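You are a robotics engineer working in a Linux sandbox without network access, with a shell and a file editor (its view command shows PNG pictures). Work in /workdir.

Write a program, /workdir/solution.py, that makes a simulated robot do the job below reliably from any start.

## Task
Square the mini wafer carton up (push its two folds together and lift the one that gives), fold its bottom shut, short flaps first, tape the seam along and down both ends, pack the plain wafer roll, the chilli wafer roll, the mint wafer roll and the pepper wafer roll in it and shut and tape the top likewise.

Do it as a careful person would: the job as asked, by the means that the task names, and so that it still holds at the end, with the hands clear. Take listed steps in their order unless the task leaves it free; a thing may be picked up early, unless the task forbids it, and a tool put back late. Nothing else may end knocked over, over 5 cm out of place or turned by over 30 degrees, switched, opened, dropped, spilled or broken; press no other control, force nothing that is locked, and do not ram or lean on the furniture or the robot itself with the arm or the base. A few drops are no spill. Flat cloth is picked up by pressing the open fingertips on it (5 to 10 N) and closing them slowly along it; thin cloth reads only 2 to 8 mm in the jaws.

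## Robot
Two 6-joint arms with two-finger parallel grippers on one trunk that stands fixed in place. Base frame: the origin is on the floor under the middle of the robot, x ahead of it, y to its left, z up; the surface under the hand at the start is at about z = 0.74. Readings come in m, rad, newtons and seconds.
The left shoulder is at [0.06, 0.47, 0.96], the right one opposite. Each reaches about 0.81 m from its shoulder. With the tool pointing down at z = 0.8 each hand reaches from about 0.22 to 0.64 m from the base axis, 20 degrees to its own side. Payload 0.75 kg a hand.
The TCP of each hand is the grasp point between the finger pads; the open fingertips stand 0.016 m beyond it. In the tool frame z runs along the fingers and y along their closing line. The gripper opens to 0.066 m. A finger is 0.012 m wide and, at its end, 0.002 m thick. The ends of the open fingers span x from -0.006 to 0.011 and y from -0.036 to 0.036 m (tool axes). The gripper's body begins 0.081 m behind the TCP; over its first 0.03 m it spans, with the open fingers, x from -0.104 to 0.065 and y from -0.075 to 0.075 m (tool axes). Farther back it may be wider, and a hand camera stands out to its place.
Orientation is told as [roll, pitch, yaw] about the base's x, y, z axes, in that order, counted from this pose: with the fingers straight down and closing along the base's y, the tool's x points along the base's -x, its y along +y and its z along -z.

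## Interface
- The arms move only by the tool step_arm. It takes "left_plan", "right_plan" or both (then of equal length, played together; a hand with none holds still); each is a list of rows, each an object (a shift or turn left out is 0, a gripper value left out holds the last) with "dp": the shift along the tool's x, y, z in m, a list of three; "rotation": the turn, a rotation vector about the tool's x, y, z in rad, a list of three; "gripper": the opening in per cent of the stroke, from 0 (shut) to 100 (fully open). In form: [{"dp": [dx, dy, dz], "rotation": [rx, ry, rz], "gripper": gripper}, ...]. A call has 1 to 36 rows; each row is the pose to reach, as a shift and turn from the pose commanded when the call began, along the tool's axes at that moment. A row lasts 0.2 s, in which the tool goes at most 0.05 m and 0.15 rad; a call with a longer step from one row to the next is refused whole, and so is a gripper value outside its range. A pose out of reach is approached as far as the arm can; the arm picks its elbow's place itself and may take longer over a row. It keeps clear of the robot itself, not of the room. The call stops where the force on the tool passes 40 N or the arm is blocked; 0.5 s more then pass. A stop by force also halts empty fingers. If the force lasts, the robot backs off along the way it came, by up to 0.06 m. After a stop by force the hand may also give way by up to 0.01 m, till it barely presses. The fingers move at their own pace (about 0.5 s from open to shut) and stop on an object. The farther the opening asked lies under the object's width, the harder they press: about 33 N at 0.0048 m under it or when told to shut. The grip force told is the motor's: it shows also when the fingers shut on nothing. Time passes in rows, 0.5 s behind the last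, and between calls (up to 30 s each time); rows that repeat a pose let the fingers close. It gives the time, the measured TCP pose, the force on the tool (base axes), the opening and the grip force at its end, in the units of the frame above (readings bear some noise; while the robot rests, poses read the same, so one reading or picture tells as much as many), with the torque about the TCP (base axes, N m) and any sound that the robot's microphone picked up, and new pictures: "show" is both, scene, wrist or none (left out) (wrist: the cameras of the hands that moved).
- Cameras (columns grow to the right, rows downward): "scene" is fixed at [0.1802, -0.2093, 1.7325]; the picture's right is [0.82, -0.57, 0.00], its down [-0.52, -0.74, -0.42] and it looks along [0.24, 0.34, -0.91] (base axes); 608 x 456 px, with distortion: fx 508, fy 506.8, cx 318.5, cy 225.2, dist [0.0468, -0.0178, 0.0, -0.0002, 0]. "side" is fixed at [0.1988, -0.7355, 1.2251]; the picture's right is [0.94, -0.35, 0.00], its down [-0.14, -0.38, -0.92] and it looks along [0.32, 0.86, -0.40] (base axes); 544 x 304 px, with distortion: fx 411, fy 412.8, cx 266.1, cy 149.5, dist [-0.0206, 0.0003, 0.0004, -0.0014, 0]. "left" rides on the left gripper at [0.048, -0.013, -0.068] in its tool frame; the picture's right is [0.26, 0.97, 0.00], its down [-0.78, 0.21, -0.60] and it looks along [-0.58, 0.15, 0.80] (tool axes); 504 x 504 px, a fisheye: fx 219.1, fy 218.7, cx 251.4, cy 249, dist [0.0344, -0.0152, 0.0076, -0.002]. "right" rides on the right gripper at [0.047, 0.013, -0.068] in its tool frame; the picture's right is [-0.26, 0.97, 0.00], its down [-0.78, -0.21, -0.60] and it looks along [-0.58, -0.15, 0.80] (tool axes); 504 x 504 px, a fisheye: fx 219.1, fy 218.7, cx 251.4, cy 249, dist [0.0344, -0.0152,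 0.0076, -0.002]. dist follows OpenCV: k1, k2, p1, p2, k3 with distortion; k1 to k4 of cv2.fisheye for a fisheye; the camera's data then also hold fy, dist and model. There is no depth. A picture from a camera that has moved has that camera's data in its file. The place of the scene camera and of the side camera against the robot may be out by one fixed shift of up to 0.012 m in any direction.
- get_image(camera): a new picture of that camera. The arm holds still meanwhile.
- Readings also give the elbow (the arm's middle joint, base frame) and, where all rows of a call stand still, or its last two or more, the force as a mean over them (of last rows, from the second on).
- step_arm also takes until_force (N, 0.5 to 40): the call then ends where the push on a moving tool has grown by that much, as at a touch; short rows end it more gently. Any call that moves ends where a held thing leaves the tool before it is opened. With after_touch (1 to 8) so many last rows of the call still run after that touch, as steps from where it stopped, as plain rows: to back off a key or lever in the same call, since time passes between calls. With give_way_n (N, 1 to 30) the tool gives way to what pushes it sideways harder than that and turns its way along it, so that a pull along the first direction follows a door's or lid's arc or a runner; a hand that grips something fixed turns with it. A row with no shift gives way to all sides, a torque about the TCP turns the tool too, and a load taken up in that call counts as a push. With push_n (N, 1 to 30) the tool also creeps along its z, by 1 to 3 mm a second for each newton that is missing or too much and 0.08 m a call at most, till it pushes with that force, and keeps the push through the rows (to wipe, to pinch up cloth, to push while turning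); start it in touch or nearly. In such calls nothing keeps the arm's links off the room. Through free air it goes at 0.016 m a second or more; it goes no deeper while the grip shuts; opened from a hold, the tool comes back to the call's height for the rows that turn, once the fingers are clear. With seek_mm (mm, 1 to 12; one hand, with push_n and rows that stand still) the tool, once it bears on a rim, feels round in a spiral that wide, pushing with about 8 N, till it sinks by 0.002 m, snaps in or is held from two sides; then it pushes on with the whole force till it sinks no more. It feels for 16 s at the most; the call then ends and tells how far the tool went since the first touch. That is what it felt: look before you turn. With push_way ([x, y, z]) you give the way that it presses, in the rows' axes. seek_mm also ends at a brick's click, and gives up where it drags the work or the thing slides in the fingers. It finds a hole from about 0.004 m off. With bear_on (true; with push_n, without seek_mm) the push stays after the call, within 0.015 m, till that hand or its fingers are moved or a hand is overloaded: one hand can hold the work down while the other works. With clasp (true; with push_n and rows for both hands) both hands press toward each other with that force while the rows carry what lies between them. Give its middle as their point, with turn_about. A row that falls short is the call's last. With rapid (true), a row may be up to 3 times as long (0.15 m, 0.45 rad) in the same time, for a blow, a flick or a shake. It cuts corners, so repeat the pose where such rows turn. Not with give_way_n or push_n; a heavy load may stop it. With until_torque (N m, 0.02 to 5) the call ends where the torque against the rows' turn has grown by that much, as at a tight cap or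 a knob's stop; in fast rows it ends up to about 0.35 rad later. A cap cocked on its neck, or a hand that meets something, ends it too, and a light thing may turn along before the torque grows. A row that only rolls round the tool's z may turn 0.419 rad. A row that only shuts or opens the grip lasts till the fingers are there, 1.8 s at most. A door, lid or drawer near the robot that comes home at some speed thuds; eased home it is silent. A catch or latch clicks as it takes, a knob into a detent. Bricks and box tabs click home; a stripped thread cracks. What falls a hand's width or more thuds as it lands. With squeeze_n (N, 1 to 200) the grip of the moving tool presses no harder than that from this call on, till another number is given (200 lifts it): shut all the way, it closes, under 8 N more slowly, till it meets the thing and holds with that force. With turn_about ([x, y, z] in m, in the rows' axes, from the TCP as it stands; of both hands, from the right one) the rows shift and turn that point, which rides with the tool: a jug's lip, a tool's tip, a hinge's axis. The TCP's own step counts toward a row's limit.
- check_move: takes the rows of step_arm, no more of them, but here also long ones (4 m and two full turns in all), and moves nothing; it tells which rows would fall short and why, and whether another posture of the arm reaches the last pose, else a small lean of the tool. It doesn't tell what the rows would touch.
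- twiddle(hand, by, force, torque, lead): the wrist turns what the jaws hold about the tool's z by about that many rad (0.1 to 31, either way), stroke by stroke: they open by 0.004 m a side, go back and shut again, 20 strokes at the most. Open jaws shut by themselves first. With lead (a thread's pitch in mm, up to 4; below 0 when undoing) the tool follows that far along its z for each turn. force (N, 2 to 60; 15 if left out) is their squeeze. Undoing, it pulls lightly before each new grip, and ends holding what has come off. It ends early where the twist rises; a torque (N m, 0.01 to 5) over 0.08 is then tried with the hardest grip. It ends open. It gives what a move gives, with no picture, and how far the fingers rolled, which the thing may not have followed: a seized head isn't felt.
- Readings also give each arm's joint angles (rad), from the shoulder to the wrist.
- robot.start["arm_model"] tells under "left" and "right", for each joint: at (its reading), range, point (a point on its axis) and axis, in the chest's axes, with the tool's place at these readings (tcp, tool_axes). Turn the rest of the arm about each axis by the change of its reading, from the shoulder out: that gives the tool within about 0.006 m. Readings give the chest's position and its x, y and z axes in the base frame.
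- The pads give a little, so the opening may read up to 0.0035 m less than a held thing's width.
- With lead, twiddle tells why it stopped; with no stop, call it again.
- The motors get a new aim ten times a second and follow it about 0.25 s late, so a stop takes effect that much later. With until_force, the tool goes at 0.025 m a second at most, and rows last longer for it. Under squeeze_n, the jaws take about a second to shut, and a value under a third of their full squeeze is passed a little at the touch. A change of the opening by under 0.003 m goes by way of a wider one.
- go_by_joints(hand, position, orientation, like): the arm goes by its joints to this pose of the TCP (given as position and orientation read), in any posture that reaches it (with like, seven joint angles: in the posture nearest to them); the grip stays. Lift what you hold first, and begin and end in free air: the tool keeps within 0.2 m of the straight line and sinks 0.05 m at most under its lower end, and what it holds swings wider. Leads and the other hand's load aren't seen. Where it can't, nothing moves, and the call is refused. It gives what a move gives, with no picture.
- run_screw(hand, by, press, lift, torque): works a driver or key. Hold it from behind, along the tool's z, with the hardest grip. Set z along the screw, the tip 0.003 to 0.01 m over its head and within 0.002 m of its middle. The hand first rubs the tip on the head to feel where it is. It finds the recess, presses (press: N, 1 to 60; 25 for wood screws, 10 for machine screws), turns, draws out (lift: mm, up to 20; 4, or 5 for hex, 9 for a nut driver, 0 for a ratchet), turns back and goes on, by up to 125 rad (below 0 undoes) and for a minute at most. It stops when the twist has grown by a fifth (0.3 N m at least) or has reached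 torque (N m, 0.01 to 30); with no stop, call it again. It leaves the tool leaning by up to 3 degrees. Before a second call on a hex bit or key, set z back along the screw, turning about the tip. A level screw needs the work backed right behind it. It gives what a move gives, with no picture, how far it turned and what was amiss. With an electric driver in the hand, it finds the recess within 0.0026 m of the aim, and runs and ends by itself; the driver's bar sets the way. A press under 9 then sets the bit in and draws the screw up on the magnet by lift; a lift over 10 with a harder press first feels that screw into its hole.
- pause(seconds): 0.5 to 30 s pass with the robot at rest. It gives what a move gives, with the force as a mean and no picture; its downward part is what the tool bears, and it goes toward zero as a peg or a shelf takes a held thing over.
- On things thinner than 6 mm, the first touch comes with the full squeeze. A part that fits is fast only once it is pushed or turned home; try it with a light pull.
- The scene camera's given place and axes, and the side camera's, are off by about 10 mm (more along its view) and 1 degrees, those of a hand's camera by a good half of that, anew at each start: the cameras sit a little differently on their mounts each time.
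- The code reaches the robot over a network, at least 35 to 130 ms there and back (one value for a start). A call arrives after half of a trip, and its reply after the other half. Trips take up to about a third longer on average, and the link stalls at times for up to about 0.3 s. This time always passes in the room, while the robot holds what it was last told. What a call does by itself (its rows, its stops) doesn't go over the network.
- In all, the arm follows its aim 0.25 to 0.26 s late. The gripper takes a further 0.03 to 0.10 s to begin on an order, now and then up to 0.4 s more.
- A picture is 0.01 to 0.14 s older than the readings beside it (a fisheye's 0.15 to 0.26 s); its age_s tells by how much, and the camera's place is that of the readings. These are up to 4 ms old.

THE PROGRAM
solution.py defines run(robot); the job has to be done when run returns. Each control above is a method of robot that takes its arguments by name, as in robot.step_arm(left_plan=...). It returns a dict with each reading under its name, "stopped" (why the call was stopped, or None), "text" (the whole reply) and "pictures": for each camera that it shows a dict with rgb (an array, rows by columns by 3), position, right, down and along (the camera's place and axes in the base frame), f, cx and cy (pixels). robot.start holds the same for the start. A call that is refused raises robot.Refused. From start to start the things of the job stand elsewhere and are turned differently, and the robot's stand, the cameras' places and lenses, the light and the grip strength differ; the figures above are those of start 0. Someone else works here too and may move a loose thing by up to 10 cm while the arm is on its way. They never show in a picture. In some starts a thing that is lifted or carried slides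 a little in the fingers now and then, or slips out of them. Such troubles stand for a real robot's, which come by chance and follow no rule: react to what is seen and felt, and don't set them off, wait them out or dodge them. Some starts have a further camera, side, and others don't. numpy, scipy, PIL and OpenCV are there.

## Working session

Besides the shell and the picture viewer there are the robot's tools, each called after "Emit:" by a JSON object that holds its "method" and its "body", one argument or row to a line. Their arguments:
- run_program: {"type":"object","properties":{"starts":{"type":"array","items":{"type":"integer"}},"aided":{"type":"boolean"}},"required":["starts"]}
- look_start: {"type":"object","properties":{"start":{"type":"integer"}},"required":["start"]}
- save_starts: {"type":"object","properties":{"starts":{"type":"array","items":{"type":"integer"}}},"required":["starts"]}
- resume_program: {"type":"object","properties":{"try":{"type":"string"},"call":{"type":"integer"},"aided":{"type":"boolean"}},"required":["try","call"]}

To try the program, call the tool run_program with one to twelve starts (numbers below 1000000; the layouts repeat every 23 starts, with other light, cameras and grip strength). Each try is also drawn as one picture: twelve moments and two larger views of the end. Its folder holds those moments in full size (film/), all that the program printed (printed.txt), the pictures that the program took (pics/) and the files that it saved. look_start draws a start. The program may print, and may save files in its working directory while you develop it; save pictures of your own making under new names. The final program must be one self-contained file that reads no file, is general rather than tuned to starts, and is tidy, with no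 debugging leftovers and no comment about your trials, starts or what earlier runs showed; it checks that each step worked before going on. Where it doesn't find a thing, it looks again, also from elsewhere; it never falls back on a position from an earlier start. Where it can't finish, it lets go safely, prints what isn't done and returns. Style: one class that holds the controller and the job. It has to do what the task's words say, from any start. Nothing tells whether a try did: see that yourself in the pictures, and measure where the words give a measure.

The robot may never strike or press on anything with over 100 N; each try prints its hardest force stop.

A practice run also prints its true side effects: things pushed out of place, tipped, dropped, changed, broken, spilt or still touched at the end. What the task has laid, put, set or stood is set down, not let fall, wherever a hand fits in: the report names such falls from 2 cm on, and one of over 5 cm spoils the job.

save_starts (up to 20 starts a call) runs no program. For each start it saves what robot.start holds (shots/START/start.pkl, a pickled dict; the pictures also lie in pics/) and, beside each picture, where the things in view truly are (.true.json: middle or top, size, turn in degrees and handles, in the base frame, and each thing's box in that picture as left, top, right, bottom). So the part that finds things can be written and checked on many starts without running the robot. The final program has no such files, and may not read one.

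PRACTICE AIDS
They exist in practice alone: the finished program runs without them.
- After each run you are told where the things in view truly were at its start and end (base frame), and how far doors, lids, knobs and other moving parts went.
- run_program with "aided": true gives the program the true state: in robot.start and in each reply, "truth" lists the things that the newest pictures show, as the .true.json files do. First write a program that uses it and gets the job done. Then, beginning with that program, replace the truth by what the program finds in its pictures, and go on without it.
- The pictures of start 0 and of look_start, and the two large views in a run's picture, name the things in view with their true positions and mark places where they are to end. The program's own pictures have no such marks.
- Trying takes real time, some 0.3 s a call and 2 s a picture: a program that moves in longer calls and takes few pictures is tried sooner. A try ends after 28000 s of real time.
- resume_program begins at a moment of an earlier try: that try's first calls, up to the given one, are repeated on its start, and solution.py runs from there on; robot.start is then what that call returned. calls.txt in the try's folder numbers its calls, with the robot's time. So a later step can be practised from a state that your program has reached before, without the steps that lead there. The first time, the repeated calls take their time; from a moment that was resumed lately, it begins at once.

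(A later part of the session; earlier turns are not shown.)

Emit:
{"method": "run_program", "body": {
  "starts": [6,1,2,4,10,11],
  "aided": true
}}

```text
start 6: the program ran to its end; ended at 1064 s after 475 calls; force stops 0; side effects: none; picture: runs/096_start6/film.png
truly, at the start (base frame, m): mini wafer carton middle [0.478, 0.049, 0.742], turned -107.0 degrees; plain wafer roll middle [0.341, 0.245, 0.765], turned -95.0 degrees; mini wafer carton inside top [0.445, 0.059, 0.816], turned -107.0 degrees; chilli wafer roll middle [0.451, 0.276, 0.765], turned -87.0 degrees; mint wafer roll middle [0.522, 0.27, 0.765], turned -89.0 degrees; pepper wafer roll middle [0.626, 0.236, 0.765], turned -108.0 degrees; mini wafer carton back bottom flap middle [0.361, -0.066, 0.751], turned to 0.0 degrees (shut 90.0, open 0.0); mini wafer carton back wall middle [0.435, -0.089, 0.751], turned to 178.0 degrees (shut 90.0, open 0.0); mini wafer carton front bottom flap middle [0.404, 0.072, 0.742], turned to 0.0 degrees (shut 90.0, open 0.0); mini wafer carton left bottom flap middle [0.422, 0.116, 0.748], turned to 0.0 degrees (shut 90.0, open 0.0); mini wafer carton back top flap middle [0.509, -0.112, 0.751], turned to 0.0 degrees (shut 90.0, open 0.0); mini wafer carton left wall middle [0.492, 0.095, 0.748], turned to 2.0 degrees (shut 90.0, open 0.0); mini wafer carton front top flap middle [0.552, 0.026, 0.742], turned to 0.0 degrees (shut 90.0, open 0.0); mini wafer carton left top flap middle [0.563, 0.073, 0.748], turned to 0.0 degrees (shut 90.0, open 0.0); red tape gun middle [0.484, -0.376, 0.769], turned 10.0 degrees
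truly, at the end (base frame, m): mini wafer carton middle [0.319, -0.145, 0.854], turned -35.0 degrees; plain wafer roll middle [0.341, 0.245, 0.765], turned -95.0 degrees; mini wafer carton inside top [0.361, -0.084, 0.889], turned -35.0 degrees; chilli wafer roll middle [0.451, 0.276, 0.765], turned -87.0 degrees; mint wafer roll middle [0.522, 0.27, 0.765], turned -89.0 degrees; pepper wafer roll middle [0.626, 0.236, 0.765], turned -108.0 degrees; mini wafer carton front bottom flap middle [0.335, -0.121, 0.917], turned to 51.8 degrees (shut 90.0, open 0.0); mini wafer carton right bottom flap middle [0.433, -0.134, 0.892], turned to 88.3 degrees (shut 90.0, open 0.0); red tape gun middle [0.498, -0.394, 0.769], turned -1.0 degrees; mini wafer carton front top flap middle [0.319, -0.145, 0.776], turned to 0.5 degrees (shut 90.0, open 0.0); mini wafer carton back bottom flap middle [0.391, -0.05, 0.917], turned to 52.6 degrees (shut 90.0, open 0.0); mini wafer carton right top flap middle [0.463, -0.156, 0.78], turned to -0.0 degrees (shut 90.0, open 0.0); mini wafer carton left bottom flap middle [0.293, -0.037, 0.892], turned to 88.2 degrees (shut 90.0, open 0.0)
truly, parts that move: mini wafer carton back bottom flap turns from 90 (shut) to 0 (open) degrees: 0 at the start, 0 to 90.3 on the way, 52.6 at the end; mini wafer carton back wall turns from 90 (shut) to 0 (open) degrees: 178 at the start, 45 to 178 on the way, 91.7 at the end; mini wafer carton front bottom flap turns from 90 (shut) to 0 (open) degrees: 0 at the start, 0 to 90.3 on the way, 51.8 at the end; mini wafer carton left bottom flap turns from 90 (shut) to 0 (open) degrees: 0 at the start, 0 to 107.1 on the way, 88.2 at the end; mini wafer carton back top flap turns from 90 (shut) to 0 (open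) degrees: 0 at the start, -2.1 to 4.3 on the way, 1.4 at the end; mini wafer carton left wall turns from 90 (shut) to 0 (open) degrees: 2 at the start, 2 to 135 on the way, 88.3 at the end; mini wafer carton front top flap turns from 90 (shut) to 0 (open) degrees: 0 at the start, -2.3 to 3.5 on the way, 0.5 at the end; mini wafer carton left top flap turns from 90 (shut) to 0 (open) degrees: 0 at the start, 0 to 0 on the way, -0 at the end
Trouble while trying to tape the bottom: the tape does not take on the first end.
Trouble while trying to tape the bottom: the tape does not take on the first end.
Trouble while trying to tape the bottom: the tape does not take on the first end.
Trouble while trying to tape the bottom: the tape does not take on the first end.
Trouble while trying to tape the bottom: the tape does not take on the first end.
Trouble while trying to tape the bottom: the tape does not take on the first end.
Trouble while trying to tape the bottom: the tape does not take on the first end.
Trouble while trying to tape the bottom: the tape does not take on the first end.
Not done: tape the bottom, turn the carton over, pack the plain roll, pack the chilli roll, pack the mint roll, pack the pepper roll, fold the short top flaps, fold the long top flaps, tape the top.

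start 1: the program ran to its end; ended at 889 s after 406 calls; force stops 0; side effects: none; picture: runs/096_start1/film.png
truly, at the start (base frame, m): mini wafer carton middle [0.432, 0.033, 0.742], turned -88.0 degrees; plain wafer roll middle [0.285, 0.288, 0.765], turned -98.0 degrees; mini wafer carton inside top [0.398, 0.031, 0.816], turned -88.0 degrees; chilli wafer roll middle [0.394, 0.282, 0.765], turned -91.0 degrees; mint wafer roll middle [0.472, 0.322, 0.765], turned -102.0 degrees; pepper wafer roll middle [0.559, 0.294, 0.765], turned -103.0 degrees; mini wafer carton front bottom flap middle [0.355, 0.03, 0.742], turned to 0.0 degrees (shut 90.0, open 0.0); mini wafer carton left bottom flap middle [0.357, 0.077, 0.748], turned to 0.0 degrees (shut 90.0, open 0.0); mini wafer carton back bottom flap middle [0.36, -0.115, 0.751], turned to 0.0 degrees (shut 90.0, open 0.0); mini wafer carton left wall middle [0.431, 0.08, 0.748], turned to 2.0 degrees (shut 90.0, open 0.0); mini wafer carton right bottom flap middle [0.366, -0.163, 0.744], turned to -0.0 degrees (shut 90.0, open 0.0); mini wafer carton back wall middle [0.438, -0.112, 0.751], turned to 178.0 degrees (shut 90.0, open 0.0); mini wafer carton front top flap middle [0.51, 0.035, 0.742], turned to 0.0 degrees (shut 90.0, open 0.0); mini wafer carton left top flap middle [0.504, 0.083, 0.748], turned to 0.0 degrees (shut 90.0, open 0.0); mini wafer carton back top flap middle [0.515, -0.109, 0.751], turned to 0.0 degrees (shut 90.0, open 0.0); red tape gun middle [0.434, -0.326, 0.769], turned 10.0 degrees
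truly, at the end (base frame, m): mini wafer carton middle [0.456, -0.035, 0.782], turned -89.0 degrees; plain wafer roll middle [0.372, 0.056, 0.772], turned -177.0 degrees; mini wafer carton inside top [0.382, -0.036, 0.748], turned -89.0 degrees; chilli wafer roll middle [0.384, -0.132, 0.772], turned -177.0 degrees; mint wafer roll middle [0.381, -0.009, 0.769], turned -178.0 degrees; pepper wafer roll middle [0.381, -0.064, 0.769], turned -176.0 degrees; red tape gun middle [0.44, -0.328, 0.769], turned 8.0 degrees; mini wafer carton right wall middle [0.384, -0.16, 0.782], turned to 88.4 degrees (shut 90.0, open 0.0); mini wafer carton right top flap middle [0.383, -0.123, 0.819], turned to 90.0 degrees (shut 90.0, open 0.0); mini wafer carton right bottom flap middle [0.383, -0.123, 0.745], turned to 89.7 degrees (shut 90.0, open 0.0); mini wafer carton left wall middle [0.38, 0.084, 0.782], turned to 88.4 degrees (shut 90.0, open 0.0); mini wafer carton back top flap middle [0.345, -0.041, 0.823], turned to 90.0 degrees (shut 90.0, open 0.0); mini wafer carton left top flap middle [0.382, 0.047, 0.819], turned to 90.0 degrees (shut 90.0, open 0.0)
truly, parts that move: mini wafer carton front bottom flap turns from 90 (shut) to 0 (open) degrees: 0 at the start, -0.2 to 90.3 on the way, 90 at the end; mini wafer carton left bottom flap turns from 90 (shut) to 0 (open) degrees: 0 at the start, 0 to 107 on the way, 89.7 at the end; mini wafer carton back bottom flap turns from 90 (shut) to 0 (open) degrees: 0 at the start, -0.2 to 90.3 on the way, 90 at the end; mini wafer carton left wall turns from 90 (shut) to 0 (open) degrees: 2 at the start, 2 to 135 on the way, 88.4 at the end; mini wafer carton right bottom flap turns from 90 (shut) to 0 (open) degrees: -0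 at the start, -0 to 105.2 on the way, 89.7 at the end; mini wafer carton back wall turns from 90 (shut) to 0 (open) degrees: 178 at the start, 45 to 178 on the way, 91.6 at the end; mini wafer carton front top flap turns from 90 (shut) to 0 (open) degrees: 0 at the start, -1.1 to 90.3 on the way, 90.3 at the end; mini wafer carton left top flap turns from 90 (shut) to 0 (open) degrees: 0 at the start, 0 to 106.9 on the way, 90 at the end
#298 shut_flaps |r 412,-65,837 e=0,0,0 F=2,-0,5 g=33/1  STOP stopped in row 14 (right hand): the held thing left the tool; the comm
Trouble while trying to fold the long top flaps: stopped in row 14 (right hand): the held thing left the tool; the commanded pose is now the measured one.
The carton is packed and taped.

start 2: the program ran to its end; ended at 541 s after 274 calls; force stops 0; side effects: none; picture: runs/096_start2/film.png
truly, at the start (base frame, m): mini wafer carton middle [0.383, 0.056, 0.742], turned -93.0 degrees; plain wafer roll middle [0.294, 0.248, 0.765], turned -81.0 degrees; mini wafer carton inside top [0.348, 0.058, 0.816], turned -93.0 degrees; chilli wafer roll middle [0.374, 0.277, 0.765], turned -94.0 degrees; mint wafer roll middle [0.474, 0.311, 0.765], turned -102.0 degrees; pepper wafer roll middle [0.571, 0.319, 0.765], turned -104.0 degrees; mini wafer carton front bottom flap middle [0.305, 0.06, 0.742], turned to 0.0 degrees (shut 90.0, open 0.0); mini wafer carton left bottom flap middle [0.311, 0.107, 0.748], turned to 0.0 degrees (shut 90.0, open 0.0); mini wafer carton back bottom flap middle [0.299, -0.085, 0.751], turned to 0.0 degrees (shut 90.0, open 0.0); mini wafer carton left wall middle [0.385, 0.104, 0.748], turned to 2.0 degrees (shut 90.0, open 0.0); mini wafer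 carton back wall middle [0.376, -0.089, 0.751], turned to 178.0 degrees (shut 90.0, open 0.0); mini wafer carton right bottom flap middle [0.3, -0.133, 0.744], turned to -0.0 degrees (shut 90.0, open 0.0); mini wafer carton front top flap middle [0.46, 0.052, 0.742], turned to 0.0 degrees (shut 90.0, open 0.0); mini wafer carton right wall middle [0.374, -0.137, 0.744], turned to 2.0 degrees (shut 90.0, open 0.0); mini wafer carton left top flap middle [0.459, 0.1, 0.748], turned to 0.0 degrees (shut 90.0, open 0.0); mini wafer carton back top flap middle [0.454, -0.092, 0.751], turned to 0.0 degrees (shut 90.0, open 0.0)
truly, at the end (base frame, m): mini wafer carton middle [0.373, -0.052, 0.854], turned -25.0 degrees; plain wafer roll middle [0.294, 0.248, 0.765], turned -81.0 degrees; mini wafer carton inside top [0.404, 0.015, 0.889], turned -25.0 degrees; chilli wafer roll middle [0.374, 0.277, 0.765], turned -94.0 degrees; mint wafer roll middle [0.474, 0.311, 0.765], turned -102.0 degrees; pepper wafer roll middle [0.571, 0.319, 0.765], turned -104.0 degrees; red tape gun middle [0.324, -0.196, 0.769], turned -54.0 degrees; mini wafer carton left bottom flap middle [0.328, 0.05, 0.892], turned to 87.8 degrees (shut 90.0, open 0.0); mini wafer carton left wall middle [0.295, 0.066, 0.854], turned to 89.0 degrees (shut 90.0, open 0.0); mini wafer carton back bottom flap middle [0.426, 0.055, 0.917], turned to 52.0 degrees (shut 90.0, open 0.0); mini wafer carton back wall middle [0.438, 0.082, 0.854], turned to 91.0 degrees (shut 90.0, open 0.0); mini wafer carton front bottom flap middle [0.386, -0.026, 0.917], turned to 52.4 degrees (shut 90.0, open 0.0); mini wafer carton left top flap middle [0.295, 0.066, 0.78], turned to 0.0 degrees (shut 90.0, open 0.0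)
truly, parts that move: mini wafer carton front bottom flap turns from 90 (shut) to 0 (open) degrees: 0 at the start, 0 to 90.3 on the way, 52.4 at the end; mini wafer carton left bottom flap turns from 90 (shut) to 0 (open) degrees: 0 at the start, 0 to 107.1 on the way, 87.8 at the end; mini wafer carton back bottom flap turns from 90 (shut) to 0 (open) degrees: 0 at the start, 0 to 90.3 on the way, 52 at the end; mini wafer carton left wall turns from 90 (shut) to 0 (open) degrees: 2 at the start, 2 to 135 on the way, 89 at the end; mini wafer carton back wall turns from 90 (shut) to 0 (open) degrees: 178 at the start, 45 to 178 on the way, 91 at the end; mini wafer carton right bottom flap turns from 90 (shut) to 0 (open) degrees: -0 at the start, -0 to 106.4 on the way, 87.7 at the end; mini wafer carton front top flap turns from 90 (shut) to 0 (open) degrees: 0 at the start, -7.2 to 3 on the way, -1.2 at the end; mini wafer carton right wall turns from 90 (shut) to 0 (open) degrees: 2 at the start, 2 to 135 on the way, 89 at the end
#134 travel |r 527,-323,1034 e=0,0,0 F=4,0,1 g=0/26 heard: thud STOP stopped in row 9 (right hand): the held thing left the tool; the comma
Trouble while trying to tape the bottom: stopped in row 9 (right hand): the held thing left the tool; the commanded pose is now the measured one.
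#156 grasp_gun |r 344,-117,804 e=0,0,0 F=-2,-2,6 g=66/0  STOP stopped in row 4 (right hand): the force on the tool changed by as muc
Trouble while trying to tape the bottom: stopped in row 4 (right hand): the force on the tool changed by as much as was asked; the commanded pose now lies on the row's line, as far along as the tool got.
#173 grasp_gun |r 392,-150,803 e=0,0,0 F=-1,-2,5 g=66/0  STOP stopped in row 3 (right hand): the force on the tool changed by as muc
Trouble while trying to tape the bottom: stopped in row 3 (right hand): the force on the tool changed by as much as was asked; the commanded pose now lies on the row's line, as far along as the tool got.
Trouble while trying to tape the bottom: the right arm does not reach [ 0.509 -0.187  1.061].
#198 travel |r 543,-313,1138 e=0,0,0 F=-5,-2,-3 g=3/0 heard: thud STOP stopped in row 20 (right hand): the held thing left the tool; the comm
Trouble while trying to tape the bottom: stopped in row 20 (right hand): the held thing left the tool; the commanded pose is now the measured one.
#222 recover_gun |r 234,-103,807 e=0,0,0 F=0,1,1 g=10/0  STOP stopped in row 5 (right hand): the held thing left the tool; the comma
Trouble while trying to tape the bottom: stopped in row 5 (right hand): the held thing left the tool; the commanded pose is now the measured one.
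Trouble while trying to tape the bottom: the handle is not between the fingers.
Trouble while trying to tape the bottom: the handle is not between the fingers.
Not done: tape the bottom, turn the carton over, pack the plain roll, pack the chilli roll, pack the mint roll, pack the pepper roll, fold the short top flaps, fold the long top flaps, tape the top.

start 4: the program ran to its end; ended at 970 s after 480 calls; force stops 0; side effects: none; picture: runs/096_start4/film.png
truly, at the start (base frame, m): mini wafer carton middle [0.409, 0.062, 0.742], turned -86.0 degrees; plain wafer roll middle [0.289, 0.249, 0.765], turned -86.0 degrees; mini wafer carton inside top [0.374, 0.06, 0.816], turned -86.0 degrees; chilli wafer roll middle [0.374, 0.285, 0.765], turned -81.0 degrees; mint wafer roll middle [0.456, 0.307, 0.765], turned -95.0 degrees; pepper wafer roll middle [0.575, 0.256, 0.765], turned -118.0 degrees; mini wafer carton back bottom flap middle [0.341, -0.088, 0.751], turned to 0.0 degrees (shut 90.0, open 0.0); mini wafer carton front bottom flap middle [0.331, 0.057, 0.742], turned to 0.0 degrees (shut 90.0, open 0.0); mini wafer carton back wall middle [0.418, -0.083, 0.751], turned to 178.0 degrees (shut 90.0, open 0.0); mini wafer carton left bottom flap middle [0.332, 0.105, 0.748], turned to 0.0 degrees (shut 90.0, open 0.0); mini wafer carton left wall middle [0.406, 0.109, 0.748], turned to 2.0 degrees (shut 90.0, open 0.0); mini wafer carton right bottom flap middle [0.348, -0.135, 0.744], turned to -0.0 degrees (shut 90.0, open 0.0); mini wafer carton back top flap middle [0.496, -0.078, 0.751], turned to 0.0 degrees (shut 90.0, open 0.0); mini wafer carton front top flap middle [0.486, 0.067, 0.742], turned to 0.0 degrees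 (shut 90.0, open 0.0); mini wafer carton left top flap middle [0.479, 0.114, 0.748], turned to 0.0 degrees (shut 90.0, open 0.0); carton leaflet middle [0.748, -0.096, 0.873], turned -97.0 degrees
truly, at the end (base frame, m): mini wafer carton middle [0.339, -0.155, 0.854], turned -36.0 degrees; plain wafer roll middle [0.289, 0.249, 0.765], turned -86.0 degrees; mini wafer carton inside top [0.383, -0.095, 0.889], turned -36.0 degrees; chilli wafer roll middle [0.374, 0.285, 0.765], turned -81.0 degrees; mint wafer roll middle [0.456, 0.307, 0.765], turned -95.0 degrees; pepper wafer roll middle [0.575, 0.256, 0.765], turned -118.0 degrees; mini wafer carton front bottom flap middle [0.357, -0.131, 0.917], turned to 52.4 degrees (shut 90.0, open 0.0); red tape gun middle [0.441, -0.386, 0.769], turned -1.0 degrees; mini wafer carton right bottom flap middle [0.452, -0.145, 0.893], turned to 87.2 degrees (shut 90.0, open 0.0); mini wafer carton front top flap middle [0.339, -0.155, 0.776], turned to -0.4 degrees (shut 90.0, open 0.0); mini wafer carton back bottom flap middle [0.41, -0.058, 0.917], turned to 51.9 degrees (shut 90.0, open 0.0); mini wafer carton left bottom flap middle [0.315, -0.045, 0.893], turned to 87.2 degrees (shut 90.0, open 0.0); mini wafer carton right top flap middle [0.482, -0.166, 0.78], turned to -0.0 degrees (shut 90.0, open 0.0); mini wafer carton left wall middle [0.285, -0.023, 0.854], turned to 89.7 degrees (shut 90.0, open 0.0); mini wafer carton back wall middle [0.427, -0.035, 0.854], turned to 90.3 degrees (shut 90.0, open 0.0)
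truly, parts that move: mini wafer carton back bottom flap turns from 90 (shut) to 0 (open) degrees: 0 at the start, 0 to 90.3 on the way, 51.9 at the end; mini wafer carton front bottom flap turns from 90 (shut) to 0 (open) degrees: 0 at the start, 0 to 90.3 on the way, 52.4 at the end; mini wafer carton back wall turns from 90 (shut) to 0 (open) degrees: 178 at the start, 45 to 178 on the way, 90.3 at the end; mini wafer carton left bottom flap turns from 90 (shut) to 0 (open) degrees: 0 at the start, 0 to 107.1 on the way, 87.2 at the end; mini wafer carton left wall turns from 90 (shut) to 0 (open) degrees: 2 at the start, 2 to 135 on the way, 89.7 at the end; mini wafer carton right bottom flap turns from 90 (shut) to 0 (open) degrees: -0 at the start, -0 to 106.7 on the way, 87.2 at the end; mini wafer carton back top flap turns from 90 (shut) to 0 (open) degrees: 0 at the start, -1.5 to 3.8 on the way, 1 at the end; mini wafer carton front top flap turns from 90 (shut) to 0 (open) degrees: 0 at the start, -3.4 to 3.3 on the way, -0.4 at the end
Trouble while trying to square the carton up: the fold does not give.
#137 shut_flaps |r 408,-131,908 e=0,0,0 F=1,-1,7 g=33/1  STOP stopped in row 15 (right hand): the held thing left the tool; the comm
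Trouble while trying to fold the long bottom flaps: stopped in row 15 (right hand): the held thing left the tool; the commanded pose is now the measured one.
Trouble while trying to tape the bottom: the carton does not stay in its place.
Trouble while trying to tape the bottom: the carton does not stay in its place.
Trouble while trying to tape the bottom: the carton does not stay in its place.
Trouble while trying to tape the bottom: the carton does not stay in its place.
Trouble while trying to tape the bottom: the carton does not stay in its place.
Trouble while trying to tape the bottom: the carton does not stay in its place.
Trouble while trying to tape the bottom: the carton does not stay in its place.
Trouble while trying to tape the bottom: the carton does not stay in its place.
Not done: tape the bottom, turn the carton over, pack the plain roll, pack the chilli roll, pack the mint roll, pack the pepper roll, fold the short top flaps, fold the long top flaps, tape the top.

start 10: the program ran to its end; ended at 1432 s after 649 calls; force stops 0; side effects: none; picture: runs/096_start10/film.png
truly, at the start (base frame, m): mini wafer carton middle [0.365, 0.032, 0.742], turned -90.0 degrees; plain wafer roll middle [0.25, 0.27, 0.765], turned -88.0 degrees; mini wafer carton inside top [0.33, 0.032, 0.816], turned -90.0 degrees; chilli wafer roll middle [0.336, 0.262, 0.765], turned -93.0 degrees; mint wafer roll middle [0.422, 0.27, 0.765], turned -89.0 degrees; pepper wafer roll middle [0.508, 0.262, 0.765], turned -92.0 degrees; mini wafer carton front bottom flap middle [0.287, 0.032, 0.742], turned to 0.0 degrees (shut 90.0, open 0.0); mini wafer carton left bottom flap middle [0.291, 0.08, 0.748], turned to 0.0 degrees (shut 90.0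, open 0.0); mini wafer carton back bottom flap middle [0.287, -0.112, 0.751], turned to 0.0 degrees (shut 90.0, open 0.0); mini wafer carton left wall middle [0.365, 0.08, 0.748], turned to 2.0 degrees (shut 90.0, open 0.0); mini wafer carton back wall middle [0.365, -0.112, 0.751], turned to 178.0 degrees (shut 90.0, open 0.0); mini wafer carton right bottom flap middle [0.291, -0.16, 0.744], turned to -0.0 degrees (shut 90.0, open 0.0); mini wafer carton front top flap middle [0.443, 0.032, 0.742], turned to 0.0 degrees (shut 90.0, open 0.0); mini wafer carton left top flap middle [0.439, 0.08, 0.748], turned to 0.0 degrees (shut 90.0, open 0.0); mini wafer carton right wall middle [0.365, -0.16, 0.744], turned to 2.0 degrees (shut 90.0, open 0.0); mini wafer carton back top flap middle [0.443, -0.112, 0.751], turned to 0.0 degrees (shut 90.0, open 0.0)
truly, at the end (base frame, m): mini wafer carton middle [0.34, -0.167, 0.854], turned -36.0 degrees; plain wafer roll middle [0.25, 0.27, 0.765], turned -88.0 degrees; mini wafer carton inside top [0.384, -0.107, 0.889], turned -36.0 degrees; chilli wafer roll middle [0.336, 0.262, 0.765], turned -93.0 degrees; mint wafer roll middle [0.422, 0.27, 0.765], turned -89.0 degrees; pepper wafer roll middle [0.508, 0.262, 0.765], turned -92.0 degrees; red tape gun middle [0.398, -0.389, 0.769], turned 3.0 degrees; mini wafer carton front bottom flap middle [0.362, -0.137, 0.894], turned to 90.2 degrees (shut 90.0, open 0.0); mini wafer carton right bottom flap middle [0.453, -0.157, 0.891], turned to 90.0 degrees (shut 90.0, open 0.0); mini wafer carton right wall middle [0.483, -0.179, 0.854], turned to 89.6 degrees (shut 90.0, open 0.0); mini wafer carton front top flap middle [0.34, -0.167, 0.776], turned to 0.9 degrees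 (shut 90.0, open 0.0); mini wafer carton back bottom flap middle [0.406, -0.077, 0.894], turned to 90.3 degrees (shut 90.0, open 0.0); mini wafer carton left bottom flap middle [0.315, -0.057, 0.891], turned to 90.0 degrees (shut 90.0, open 0.0); mini wafer carton right top flap middle [0.483, -0.179, 0.78], turned to -0.0 degrees (shut 90.0, open 0.0); mini wafer carton left wall middle [0.285, -0.036, 0.854], turned to 89.6 degrees (shut 90.0, open 0.0); mini wafer carton back wall middle [0.428, -0.047, 0.854], turned to 90.4 degrees (shut 90.0, open 0.0)
truly, parts that move: mini wafer carton front bottom flap turns from 90 (shut) to 0 (open) degrees: 0 at the start, 0 to 90.3 on the way, 90.2 at the end; mini wafer carton left bottom flap turns from 90 (shut) to 0 (open) degrees: 0 at the start, 0 to 107.1 on the way, 90 at the end; mini wafer carton back bottom flap turns from 90 (shut) to 0 (open) degrees: 0 at the start, 0 to 90.3 on the way, 90.3 at the end; mini wafer carton left wall turns from 90 (shut) to 0 (open) degrees: 2 at the start, 2 to 135 on the way, 89.6 at the end; mini wafer carton back wall turns from 90 (shut) to 0 (open) degrees: 178 at the start, 45 to 178 on the way, 90.4 at the end; mini wafer carton right bottom flap turns from 90 (shut) to 0 (open) degrees: -0 at the start, -0 to 106.2 on the way, 90 at the end; mini wafer carton front top flap turns from 90 (shut) to 0 (open) degrees: 0 at the start, -0.8 to 4 on the way, 0.9 at the end; mini wafer carton left top flap turns from 90 (shut) to 0 (open) degrees: 0 at the start, 0 to 0 on the way, 0 at the end
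Trouble while trying to tape the bottom: the tape does not take on the first end.
Not done: tape the bottom, turn the carton over, pack the plain roll, pack the chilli roll, pack the mint roll, pack the pepper roll, fold the short top flaps, fold the long top flaps, tape the top.

start 11: the program ran to its end; ended at 1682 s after 767 calls; force stops 0; side effects: none; picture: runs/096_start11/film.png
truly, at the start (base frame, m): mini wafer carton middle [0.365, 0.032, 0.742], turned -90.0 degrees; plain wafer roll middle [0.25, 0.27, 0.765], turned -88.0 degrees; mini wafer carton inside top [0.33, 0.032, 0.816], turned -90.0 degrees; chilli wafer roll middle [0.336, 0.262, 0.765], turned -93.0 degrees; mint wafer roll middle [0.422, 0.27, 0.765], turned -89.0 degrees; pepper wafer roll middle [0.508, 0.262, 0.765], turned -92.0 degrees; mini wafer carton left bottom flap middle [0.291, 0.08, 0.748], turned to 0.0 degrees (shut 90.0, open 0.0); mini wafer carton front bottom flap middle [0.287, 0.032, 0.742], turned to 0.0 degrees (shut 90.0, open 0.0); mini wafer carton left wall middle [0.365, 0.08, 0.748], turned to 2.0 degrees (shut 90.0, open 0.0); mini wafer carton back bottom flap middle [0.287, -0.112, 0.751], turned to 0.0 degrees (shut 90.0, open 0.0); mini wafer carton left top flap middle [0.439, 0.08, 0.748], turned to 0.0 degrees (shut 90.0, open 0.0); mini wafer carton back wall middle [0.365, -0.112, 0.751], turned to 178.0 degrees (shut 90.0, open 0.0); mini wafer carton front top flap middle [0.443, 0.032, 0.742], turned to 0.0 degrees (shut 90.0, open 0.0); mini wafer carton right bottom flap middle [0.291, -0.16, 0.744], turned to -0.0 degrees (shut 90.0, open 0.0); mini wafer carton right wall middle [0.365, -0.16, 0.744],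 turned to 2.0 degrees (shut 90.0, open 0.0); mini wafer carton back top flap middle [0.443, -0.112, 0.751], turned to 0.0 degrees (shut 90.0, open 0.0)
truly, at the end (base frame, m): mini wafer carton middle [0.442, -0.04, 0.782], turned -89.0 degrees; plain wafer roll middle [0.369, 0.052, 0.772], turned -178.0 degrees; mini wafer carton inside top [0.368, -0.041, 0.748], turned -89.0 degrees; chilli wafer roll middle [0.377, -0.136, 0.772], turned -178.0 degrees; mint wafer roll middle [0.369, -0.014, 0.769], turned -173.0 degrees; pepper wafer roll middle [0.37, -0.071, 0.769], turned -178.0 degrees; red tape gun middle [0.39, -0.381, 0.769], turned 8.0 degrees; mini wafer carton right wall middle [0.37, -0.164, 0.782], turned to 89.4 degrees (shut 90.0, open 0.0); mini wafer carton right top flap middle [0.369, -0.127, 0.819], turned to 89.9 degrees (shut 90.0, open 0.0); mini wafer carton right bottom flap middle [0.369, -0.127, 0.745], turned to 89.7 degrees (shut 90.0, open 0.0); mini wafer carton left wall middle [0.365, 0.08, 0.782], turned to 89.4 degrees (shut 90.0, open 0.0); mini wafer carton left top flap middle [0.367, 0.043, 0.819], turned to 89.9 degrees (shut 90.0, open 0.0); mini wafer carton back top flap middle [0.331, -0.043, 0.823], turned to 90.0 degrees (shut 90.0, open 0.0)
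truly, parts that move: mini wafer carton left bottom flap turns from 90 (shut) to 0 (open) degrees: 0 at the start, 0 to 107.3 on the way, 89.7 at the end; mini wafer carton front bottom flap turns from 90 (shut) to 0 (open) degrees: 0 at the start, -1.5 to 90.3 on the way, 90 at the end; mini wafer carton left wall turns from 90 (shut) to 0 (open) degrees: 2 at the start, 2 to 135 on the way, 89.4 at the end; mini wafer carton back bottom flap turns from 90 (shut) to 0 (open) degrees: 0 at the start, -1.5 to 90.3 on the way, 90 at the end; mini wafer carton left top flap turns from 90 (shut) to 0 (open) degrees: 0 at the start, 0 to 107.3 on the way, 89.9 at the end; mini wafer carton back wall turns from 90 (shut) to 0 (open) degrees: 178 at the start, 45 to 178 on the way, 90.6 at the end; mini wafer carton front top flap turns from 90 (shut) to 0 (open) degrees: 0 at the start, -1.6 to 90.3 on the way, 90.3 at the end; mini wafer carton right bottom flap turns from 90 (shut) to 0 (open) degrees: -0 at the start, -0 to 106.2 on the way, 89.7 at the end
Trouble while trying to tape the bottom: the tape does not take on the first end.
#660 shut_flaps |r 414,-64,837 e=0,0,0 F=2,0,3 g=33/1  STOP stopped in row 14 (right hand): the held thing left the tool; the comm
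Trouble while trying to fold the long top flaps: stopped in row 14 (right hand): the held thing left the tool; the commanded pose is now the measured one.
The carton is packed and taped.
```

```bash
cd /workdir; for s in 10 11 1; do echo "--- $s"; grep -E "rips|bare|held|==" runs/096_start$s/notes.txt | cut -c1-200; done
```

```text
--- 10
== find the things #38 t=103
== square the carton up #82 t=182
== fold the short bottom flaps #91 t=197
== fold the long bottom flaps #113 t=252
#133 held 0.903 0.137 0.031 0.143 -49.566 0.203 179.165
#140 held 0.930 0.137 0.031 0.143 -49.369 0.372 178.935
#150 held 0.872 0.144 0.028 0.140 -48.422 0.265 176.763
#166 rips 19 0.027 [0, 1, 0, 1, 2, 3, 0, 0, 0, 0, 0, 0, 0] 7 snap 1 (0.2086, -0.02, 38)
#188 held 0.892 0.139 0.030 0.141 -49.052 -0.221 179.858
#195 held 0.922 0.140 0.031 0.140 -48.714 -0.116 179.600
#205 held 0.865 0.148 0.025 0.138 -47.626 -2.135 177.727
#218 rips 19 0.012 [0, 1, 0, 1, 2, 3, 0, 0, 1, 0] 8 snap 1 (0.2086, -0.02, 38)
#241 bare [[[-2.0, 124.0, -48.0]]]
#244 bare [[[-2.0, 124.0, -48.0]]]
#247 bare [[[-2.0, 124.0, -48.0]]]
#267 held 0.902 0.140 0.031 0.139 -48.641 0.241 179.198
#274 held 0.933 0.141 0.031 0.139 -48.404 0.401 178.873
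#284 held 0.867 0.148 0.026 0.136 -47.247 -0.611 176.134
#297 rips 19 0.012 [0, 1, 0, 1, 2, 3, 0, 0, 1, 0] 8 snap 1 (0.2086, -0.02, 38)
#320 bare [[[-2.0, 124.0, -48.0]]]
#323 bare [[[-2.0, 124.0, -48.0]]]
#326 bare [[[-2.0, 124.0, -48.0]]]
#346 held 0.889 0.140 0.030 0.139 -48.617 0.158 179.290
#353 held 0.929 0.141 0.031 0.139 -48.422 -0.058 179.299
#363 held 0.869 0.148 0.026 0.136 -47.271 -0.803 176.363
#376 rips 19 0.012 [0, 1, 0, 1, 2, 3, 0, 0, 1, 0] 8 snap 1 (0.2086, -0.02, 38)
#399 bare [[[-2.0, 124.0, -48.0]]]
#402 bare [[[-2.0, 124.0, -48.0]]]
#405 bare [[[-2.0, 124.0, -48.0]]]
#425 held 0.881 0.140 0.030 0.138 -48.601 -0.078 179.344
#432 held 0.929 0.141 0.031 0.138 -48.277 0.011 179.202
#442 held 0.869 0.148 0.026 0.135 -47.224 -0.607 176.026
#458 rips 19 0.027 [0, 1, 0, 1, 2, 3, 0, 0, 0, 0, 0, 0, 0] 7 snap 1 (0.2086, -0.02, 38)
#480 held 0.896 0.141 0.030 0.138 -48.522 -0.383 179.708
#487 held 0.925 0.142 0.031 0.138 -48.108 0.493 178.893
#497 held 0.871 0.149 0.025 0.134 -46.960 -0.866 175.957
#510 rips 19 0.012 [0, 1, 0, 1, 2, 3, 0, 0, 1, 0] 8 snap 1 (0.2086, -0.02, 38)
#533 bare [[[-2.0, 124.0, -48.0]]]
#536 bare [[[-2.0, 124.0, -48.0]]]
#539 bare [[[-2.0, 124.0, -48.0]]]
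#559 held 0.882 0.145 0.030 0.134 -47.328 -0.349 179.742
#566 held 0.914 0.147 0.031 0.133 -46.715 -0.073 179.314
#599 held 0.898 0.142 0.030 0.137 -48.147 0.136 179.342
#606 held 0.924 0.143 0.030 0.137 -47.809 -0.069 179.367
#616 held 0.870 0.150 0.022 0.134 -46.869 -2.442 176.488
#632 rips 19 0.027 [0, 1, 0, 1, 2, 3, 0, 0, 0, 0, 0, 0, 0] 7 snap 1 (0.2086, -0.02, 38)
== tape the bottom #643 t=1422
--- 11
== find the things #38 t=104
== square the carton up #82 t=186
== fold the short bottom flaps #91 t=201
== fold the long bottom flaps #113 t=257
#133 held 0.884 0.138 0.030 0.142 -48.902 0.410 179.444
#140 held 0.922 0.139 0.031 0.141 -48.703 0.751 179.011
#173 held 0.889 0.138 0.031 0.142 -49.077 0.491 179.227
#180 held 0.926 0.138 0.032 0.141 -48.767 1.098 178.680
#190 held 0.873 0.146 0.029 0.138 -47.559 0.541 176.875
#203 rips 19 0.012 [0, 1, 0, 1, 2, 3, 0, 0, 1, 0] 8 snap 1 (0.2086, -0.02, 38)
#226 bare [[[-3.0, 124.0, -48.0], [3.0, -124.0, -48.0]]]
#229 bare [[[3.0, -124.0, -48.0]]]
#232 bare [[[3.0, -124.0, -48.0]]]
#252 held 0.890 0.141 0.030 0.139 -48.283 0.471 179.170
#259 held 0.928 0.141 0.032 0.138 -47.962 1.200 178.572
#269 held 0.871 0.149 0.028 0.135 -46.777 -0.058 176.305
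#283 rips 19 0.017 [0, 1, 0, 1, 2, 3, 0, 0, 0, 1, 0] 8 snap 1 (0.2086, -0.02, 38)
#306 bare [[[-2.0, 124.0, -48.0]]]
#309 bare [[[-2.0, 124.0, -48.0]]]
#312 bare [[[-2.0, 124.0, -48.0]]]
#332 held 0.890 0.138 0.031 0.141 -48.856 0.832 178.883
#339 held 0.926 0.139 0.032 0.141 -48.618 1.088 178.579
#349 held 0.877 0.147 0.028 0.138 -47.546 -0.836 177.824
#363 rips 19 0.017 [0, 1, 0, 1, 2, 3, 0, 0, 0, 1, 0] 8 snap 1 (0.2086, -0.02, 38)
#386 bare [[[-3.0, 124.0, -48.0]]]
#389 bare [[[-3.0, 124.0, -48.0]]]
#392 bare [[[-3.0, 124.0, -48.0]]]
#412 held 0.883 0.138 0.030 0.141 -48.956 0.465 179.299
#419 held 0.926 0.139 0.031 0.141 -48.702 0.848 178.880
#429 held 0.875 0.147 0.029 0.138 -47.505 0.271 177.050
#443 rips 19 0.017 [0, 1, 0, 1, 2, 3, 0, 0, 0, 1, 0] 8 snap 1 (0.2086, -0.02, 38)
#466 bare [[[-3.0, 124.0, -48.0]]]
#469 bare [[[-3.0, 124.0, -48.0]]]
#472 bare [[[-3.0, 124.0, -48.0]]]
#492 held 0.885 0.137 0.031 0.143 -49.304 0.543 179.250
#499 held 0.924 0.137 0.031 0.143 -49.109 0.851 178.995
#509 held 0.872 0.145 0.028 0.140 -47.933 -0.543 177.756
#522 rips 19 0.012 [0, 1, 0, 1, 2, 3, 0, 0, 1, 0] 8 snap 1 (0.2086, -0.02, 38)
#545 bare [[[-3.0, 124.0, -48.0]]]
#548 bare [[]]
== tape the bottom #548 t=1219
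#551 bare [[], [[-3.0, 124.0, -132.0], [3.0, -124.0, -132.0]]]
#567 bare [[[-2.0, 124.0, -25.0], [2.0, -124.0, -25.0]], []]
== turn the carton over #570 t=1255
== pack the plain roll #587 t=1290
== pack the chilli roll #604 t=1323
== pack the mint roll #621 t=1356
== pack the pepper roll #645 t=1403
== fold the short top flaps #654 t=1419
== fold the long top flaps #693 t=1507
#713 held 0.884 0.137 0.030 0.142 -49.202 0.464 179.124
#720 held 0.902 0.137 0.031 0.142 -49.195 0.562 179.023
#726 held 0.893 0.139 0.030 0.142 -48.919 1.072 178.423
#738 rips 6 0.007 [1, 2, 0, 1, 2, 3, 0, 1, 2] 12 snap 1 (0.2086, -0.02, 38)
#761 bare [[]]
== tape the top #761 t=1671
--- 1
== find the things #38 t=103
== square the carton up #82 t=183
== fold the short bottom flaps #91 t=198
== fold the long bottom flaps #113 t=254
#133 held 0.867 0.131 0.030 0.148 -51.262 -0.183 179.602
#140 held 0.920 0.132 0.031 0.149 -51.043 0.454 179.175
#150 held 0.893 0.138 0.030 0.147 -49.960 0.142 178.605
#162 rips 19 0.007 [0, 1, 0, 1, 2, 3, 0, 1, 1] 9 snap 1 (0.2086, -0.02, 38)
#186 bare [[]]
== tape the bottom #186 t=425
#189 bare [[], [[-5.0, 123.0, -132.0], [5.0, -123.0, -132.0]]]
#205 bare [[[0.0, 124.0, -25.0], [-0.0, -124.0, -25.0]], []]
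== turn the carton over #208 t=461
== pack the plain roll #225 t=495
== pack the chilli roll #242 t=528
== pack the mint roll #259 t=560
== pack the pepper roll #283 t=607
== fold the short top flaps #292 t=623
== fold the long top flaps #331 t=710
#351 held 0.888 0.136 0.030 0.143 -50.008 -0.147 179.718
#358 held 0.936 0.136 0.031 0.144 -49.744 0.017 179.587
#364 held 0.906 0.138 0.030 0.144 -49.525 0.727 178.717
#376 rips 6 0.007 [1, 2, 0, 1, 2, 3, 0, 1, 2] 12 snap 1 (0.2086, -0.02, 38)
#400 bare [[]]
== tape the top #400 t=878
```

```bash
cd /workdir; python dev/tabs.py 096_start10 096_start11 096_start1; cat dev/tabs.py
```

```text
import sys; sys.path.insert(0,'/workdir/dev')
from off import *
import re
ims=[]
for r in sys.argv[1:]:
    last=-99
    for line in open(folder(r)+'/notes.txt'):
        m=re.match(r'#(\d+) (bare|rips)',line)
        if not m: continue
        if m[2]=='rips': want=True; continue
        if not want: continue
        want=False; n=int(m[1]); j=J(r,n); al=heading(j.box['yaw']); ac=heading(j.box['yaw']-90); parts=[]
        for k,h in ((n,'right'),(n-1,'left')):
            s=shot(r,k); o=j.top()+al*SIDE[h]*END
            im=np.ascontiguousarray(j.sample(s,j.grid(o-ac*0.06+Z*0.005,ac/1000,-Z/1000,120,100))); im=np.clip(im*(140/im.mean()),0,255).astype(np.uint8)
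            for d in (25,45,65,85): im[d,:8]=(0,255,0)
            im[:6,60]=(0,255,0); parts.append(im)
        top=[j.sample(shot(r,k),j.grid(j.top()-ac*0.06+al*SIDE[h]*0.125,ac/1000,-al*SIDE[h]/1000,120,125)) for k,h in ((n,'right'),(n-1,'left'))]
        im=np.vstack([parts[0][::-1],top[0],top[1][::-1],parts[1]]).copy(); cv2.putText(im,f'{r[4:].replace("start","")}#{n}',(2,228),0,0.45,(0,255,0),1); ims.append(np.pad(im,((0,4),(0,4),(0,0))))
sheet(ims,12)
```

View /tmp/a.png

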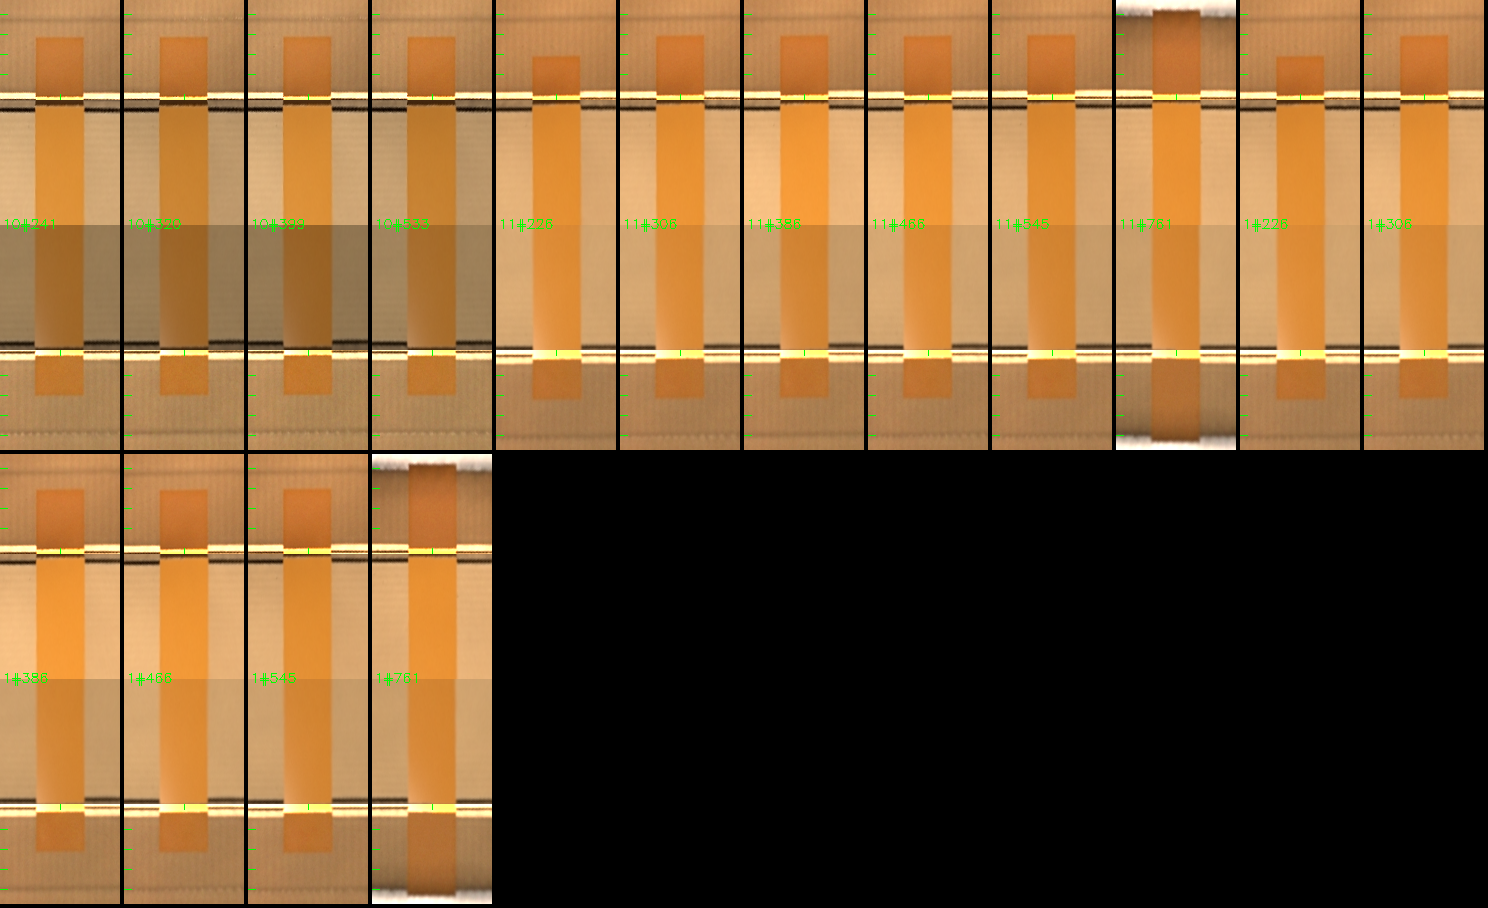

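```bash
cd /workdir; grep -E "^#(13[5-9]|14[0-9]|15[0-9]|16[0-6]) " runs/096_start1/moves.txt | grep -v travel | cut -c1-150; echo; grep -E "^#(35[5-9]|36[0-9]|37[0-6]) " runs/096_start1/moves.txt | grep tape_seam | cut -c1-150; echo; grep -E "^#(19[5-9]|20[0-9]|21[0-8]) " runs/096_start10/moves.txt | grep tape_seam | cut -c1-150
```

```text
#137 hold_seam |l 346,-72,938 e=-1,-1,-2 F=1,-1,2 g=59/0 
#138 hold_seam |l 344,-70,900 e=-3,1,1 F=1,-1,18 g=34/3 
#139 hold_seam |l 345,-70,900 e=-2,1,2 F=-1,2,23 g=34/4 
#141 tape_seam |r 588,-218,1012 e=1,-1,-4 F=4,1,-2 g=22/33 
#142 tape_seam |r 573,-205,1013 e=-2,3,-3 F=10,0,-3 g=22/33 
#143 tape_seam |r 572,-205,1013 e=-2,3,-3 F=9,-1,-4 g=22/33 
#144 tape_seam |r 572,-206,1014 e=-1,2,-3 F=11,-1,-4 g=23/33 
#145 tape_seam |r 572,-207,1013 e=-0,0,-3 F=10,-3,-4 g=23/33 
#146 tape_seam |r 574,-209,1013 e=1,-2,-3 F=12,-2,-5 g=24/33 
#147 tape_seam |r 574,-209,1014 e=2,-2,-2 F=14,-3,-5 g=25/32 
#148 tape_seam |r 574,-209,1056 e=2,-2,-0 F=3,-6,-8 g=25/32 heard: rip
#149 tape_seam |r 489,-146,1109 e=-0,2,-4 F=5,3,-2 g=21/32 
#151 tape_seam |r 488,-146,1100 e=-1,-0,-3 F=4,2,4 g=21/33 heard: rip
#152 tape_seam |r 421,-99,1099 e=0,-1,-4 F=5,3,4 g=21/33 heard: rip, rip
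#153 hold_edge |l 330,-61,945 e=-1,-1,-4 F=1,-5,-1 g=32/0 
#154 hold_edge |l 331,20,977 e=1,0,-1 F=2,-4,-0 g=0/26 
#155 hold_edge |l 414,-47,915 e=1,1,-2 F=-3,4,-0 g=0/26 
#156 hold_edge |l 413,-45,897 e=-0,2,-4 F=2,-1,20 g=0/26 
#157 tape_seam |r 276,4,1096 e=-3,2,-7 F=-0,-1,-4 g=21/33 heard: rip, rip, rip
#158 tape_seam |r 131,90,995 e=-0,1,-2 F=1,-6,-4 g=21/33 
#159 tape_seam |r 148,78,995 e=1,-0,-2 F=-5,9,-4 g=22/33 heard: rip
#160 tape_seam |r 151,73,968 e=1,-2,-1 F=-5,4,-1 g=22/33 heard: rip
#161 tape_seam |r 145,98,1020 e=-0,2,-2 F=-1,4,-5 g=22/33 
#162 tape_seam |r 145,96,1042 e=-0,1,-3 F=-1,0,-6 g=22/33 heard: snap
#163 tape_seam |r 197,60,1151 e=-2,2,-4 F=0,-0,-6 g=22/33 
#164 tape_seam |l 413,7,979 e=-0,4,-2 F=4,-4,-0 g=0/26 
#166 tape_seam |r 528,-176,1156 e=-1,-1,-0 F=-6,-3,-8 g=22/32 

#359 tape_seam |r 582,-232,944 e=-0,-2,-0 F=0,-0,-3 g=22/33 
#360 tape_seam |r 567,-218,942 e=-3,2,-2 F=9,-1,-4 g=22/33 
#361 tape_seam |r 567,-218,942 e=-2,2,-3 F=8,-2,-4 g=22/33 heard: rip
#362 tape_seam |r 568,-218,979 e=-1,2,-5 F=3,-2,-7 g=22/33 heard: rip, snap, rip
#363 tape_seam |r 490,-154,1038 e=1,1,-4 F=5,2,-3 g=22/33 
#365 tape_seam |r 488,-155,1026 e=0,-2,-3 F=1,-0,5 g=22/32 heard: rip
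#366 tape_seam |r 422,-102,1025 e=-1,-2,-4 F=3,3,2 g=22/33 heard: rip, rip
#371 tape_seam |r 290,9,1027 e=0,-0,-2 F=0,-3,3 g=22/32 heard: rip, rip, rip
#372 tape_seam |r 148,105,921 e=-2,-0,-2 F=1,-7,-4 g=22/32 
#373 tape_seam |r 165,90,921 e=1,-3,-2 F=-5,9,-5 g=22/33 heard: rip
#374 tape_seam |r 168,88,893 e=0,-2,-2 F=-5,3,-2 g=22/33 heard: rip, snap, rip
#375 tape_seam |r 162,112,942 e=-1,0,-6 F=-1,6,-5 g=22/33 
#376 tape_seam |r 162,112,966 e=-1,-0,-4 F=-0,8,-5 g=22/33 heard: snap

#196 tape_seam |r 602,-219,1008 e=1,-3,-7 F=4,2,-5 g=22/33 
#197 tape_seam |r 586,-206,1013 e=-3,2,-2 F=10,0,-3 g=22/33 
#198 tape_seam |r 586,-206,1013 e=-2,1,-2 F=10,-0,-3 g=22/33 
#199 tape_seam |r 586,-207,1012 e=-1,-0,-4 F=9,-2,-4 g=23/33 
#200 tape_seam |r 587,-208,1013 e=0,-1,-3 F=10,-2,-5 g=23/34 
#201 tape_seam |r 587,-208,1013 e=1,-2,-2 F=12,-2,-4 g=24/33 
#202 tape_seam |r 588,-209,1012 e=2,-3,-3 F=12,-4,-5 g=24/33 
#203 tape_seam |r 587,-209,1053 e=1,-3,-3 F=3,-5,-8 g=24/33 heard: rip
#204 tape_seam |r 503,-148,1107 e=0,1,-6 F=5,3,-2 g=22/33 
#206 tape_seam |r 503,-149,1101 e=-1,-3,-1 F=5,2,5 g=22/33 heard: rip
#207 tape_seam |r 434,-102,1100 e=-1,-3,-1 F=4,2,5 g=22/33 heard: rip, rip
#212 tape_seam |r 290,-1,1090 e=-3,-0,-12 F=-1,-4,-5 g=22/33 heard: rip, rip, rip
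#213 tape_seam |r 142,86,994 e=-2,-0,-3 F=1,-6,-4 g=22/32 
#214 tape_seam |r 165,73,995 e=5,-3,-3 F=-3,8,-5 g=22/32 
#215 tape_seam |r 166,70,996 e=2,-2,-2 F=-4,8,-5 g=22/33 heard: rip
#216 tape_seam |r 167,67,968 e=0,-3,-2 F=-4,3,-3 g=23/33 
#217 tape_seam |r 157,92,1017 e=-2,-1,-5 F=-1,2,-6 g=23/33 
#218 tape_seam |r 157,93,1041 e=-1,0,-3 F=-1,-0,-7 g=23/33 heard: snap
```

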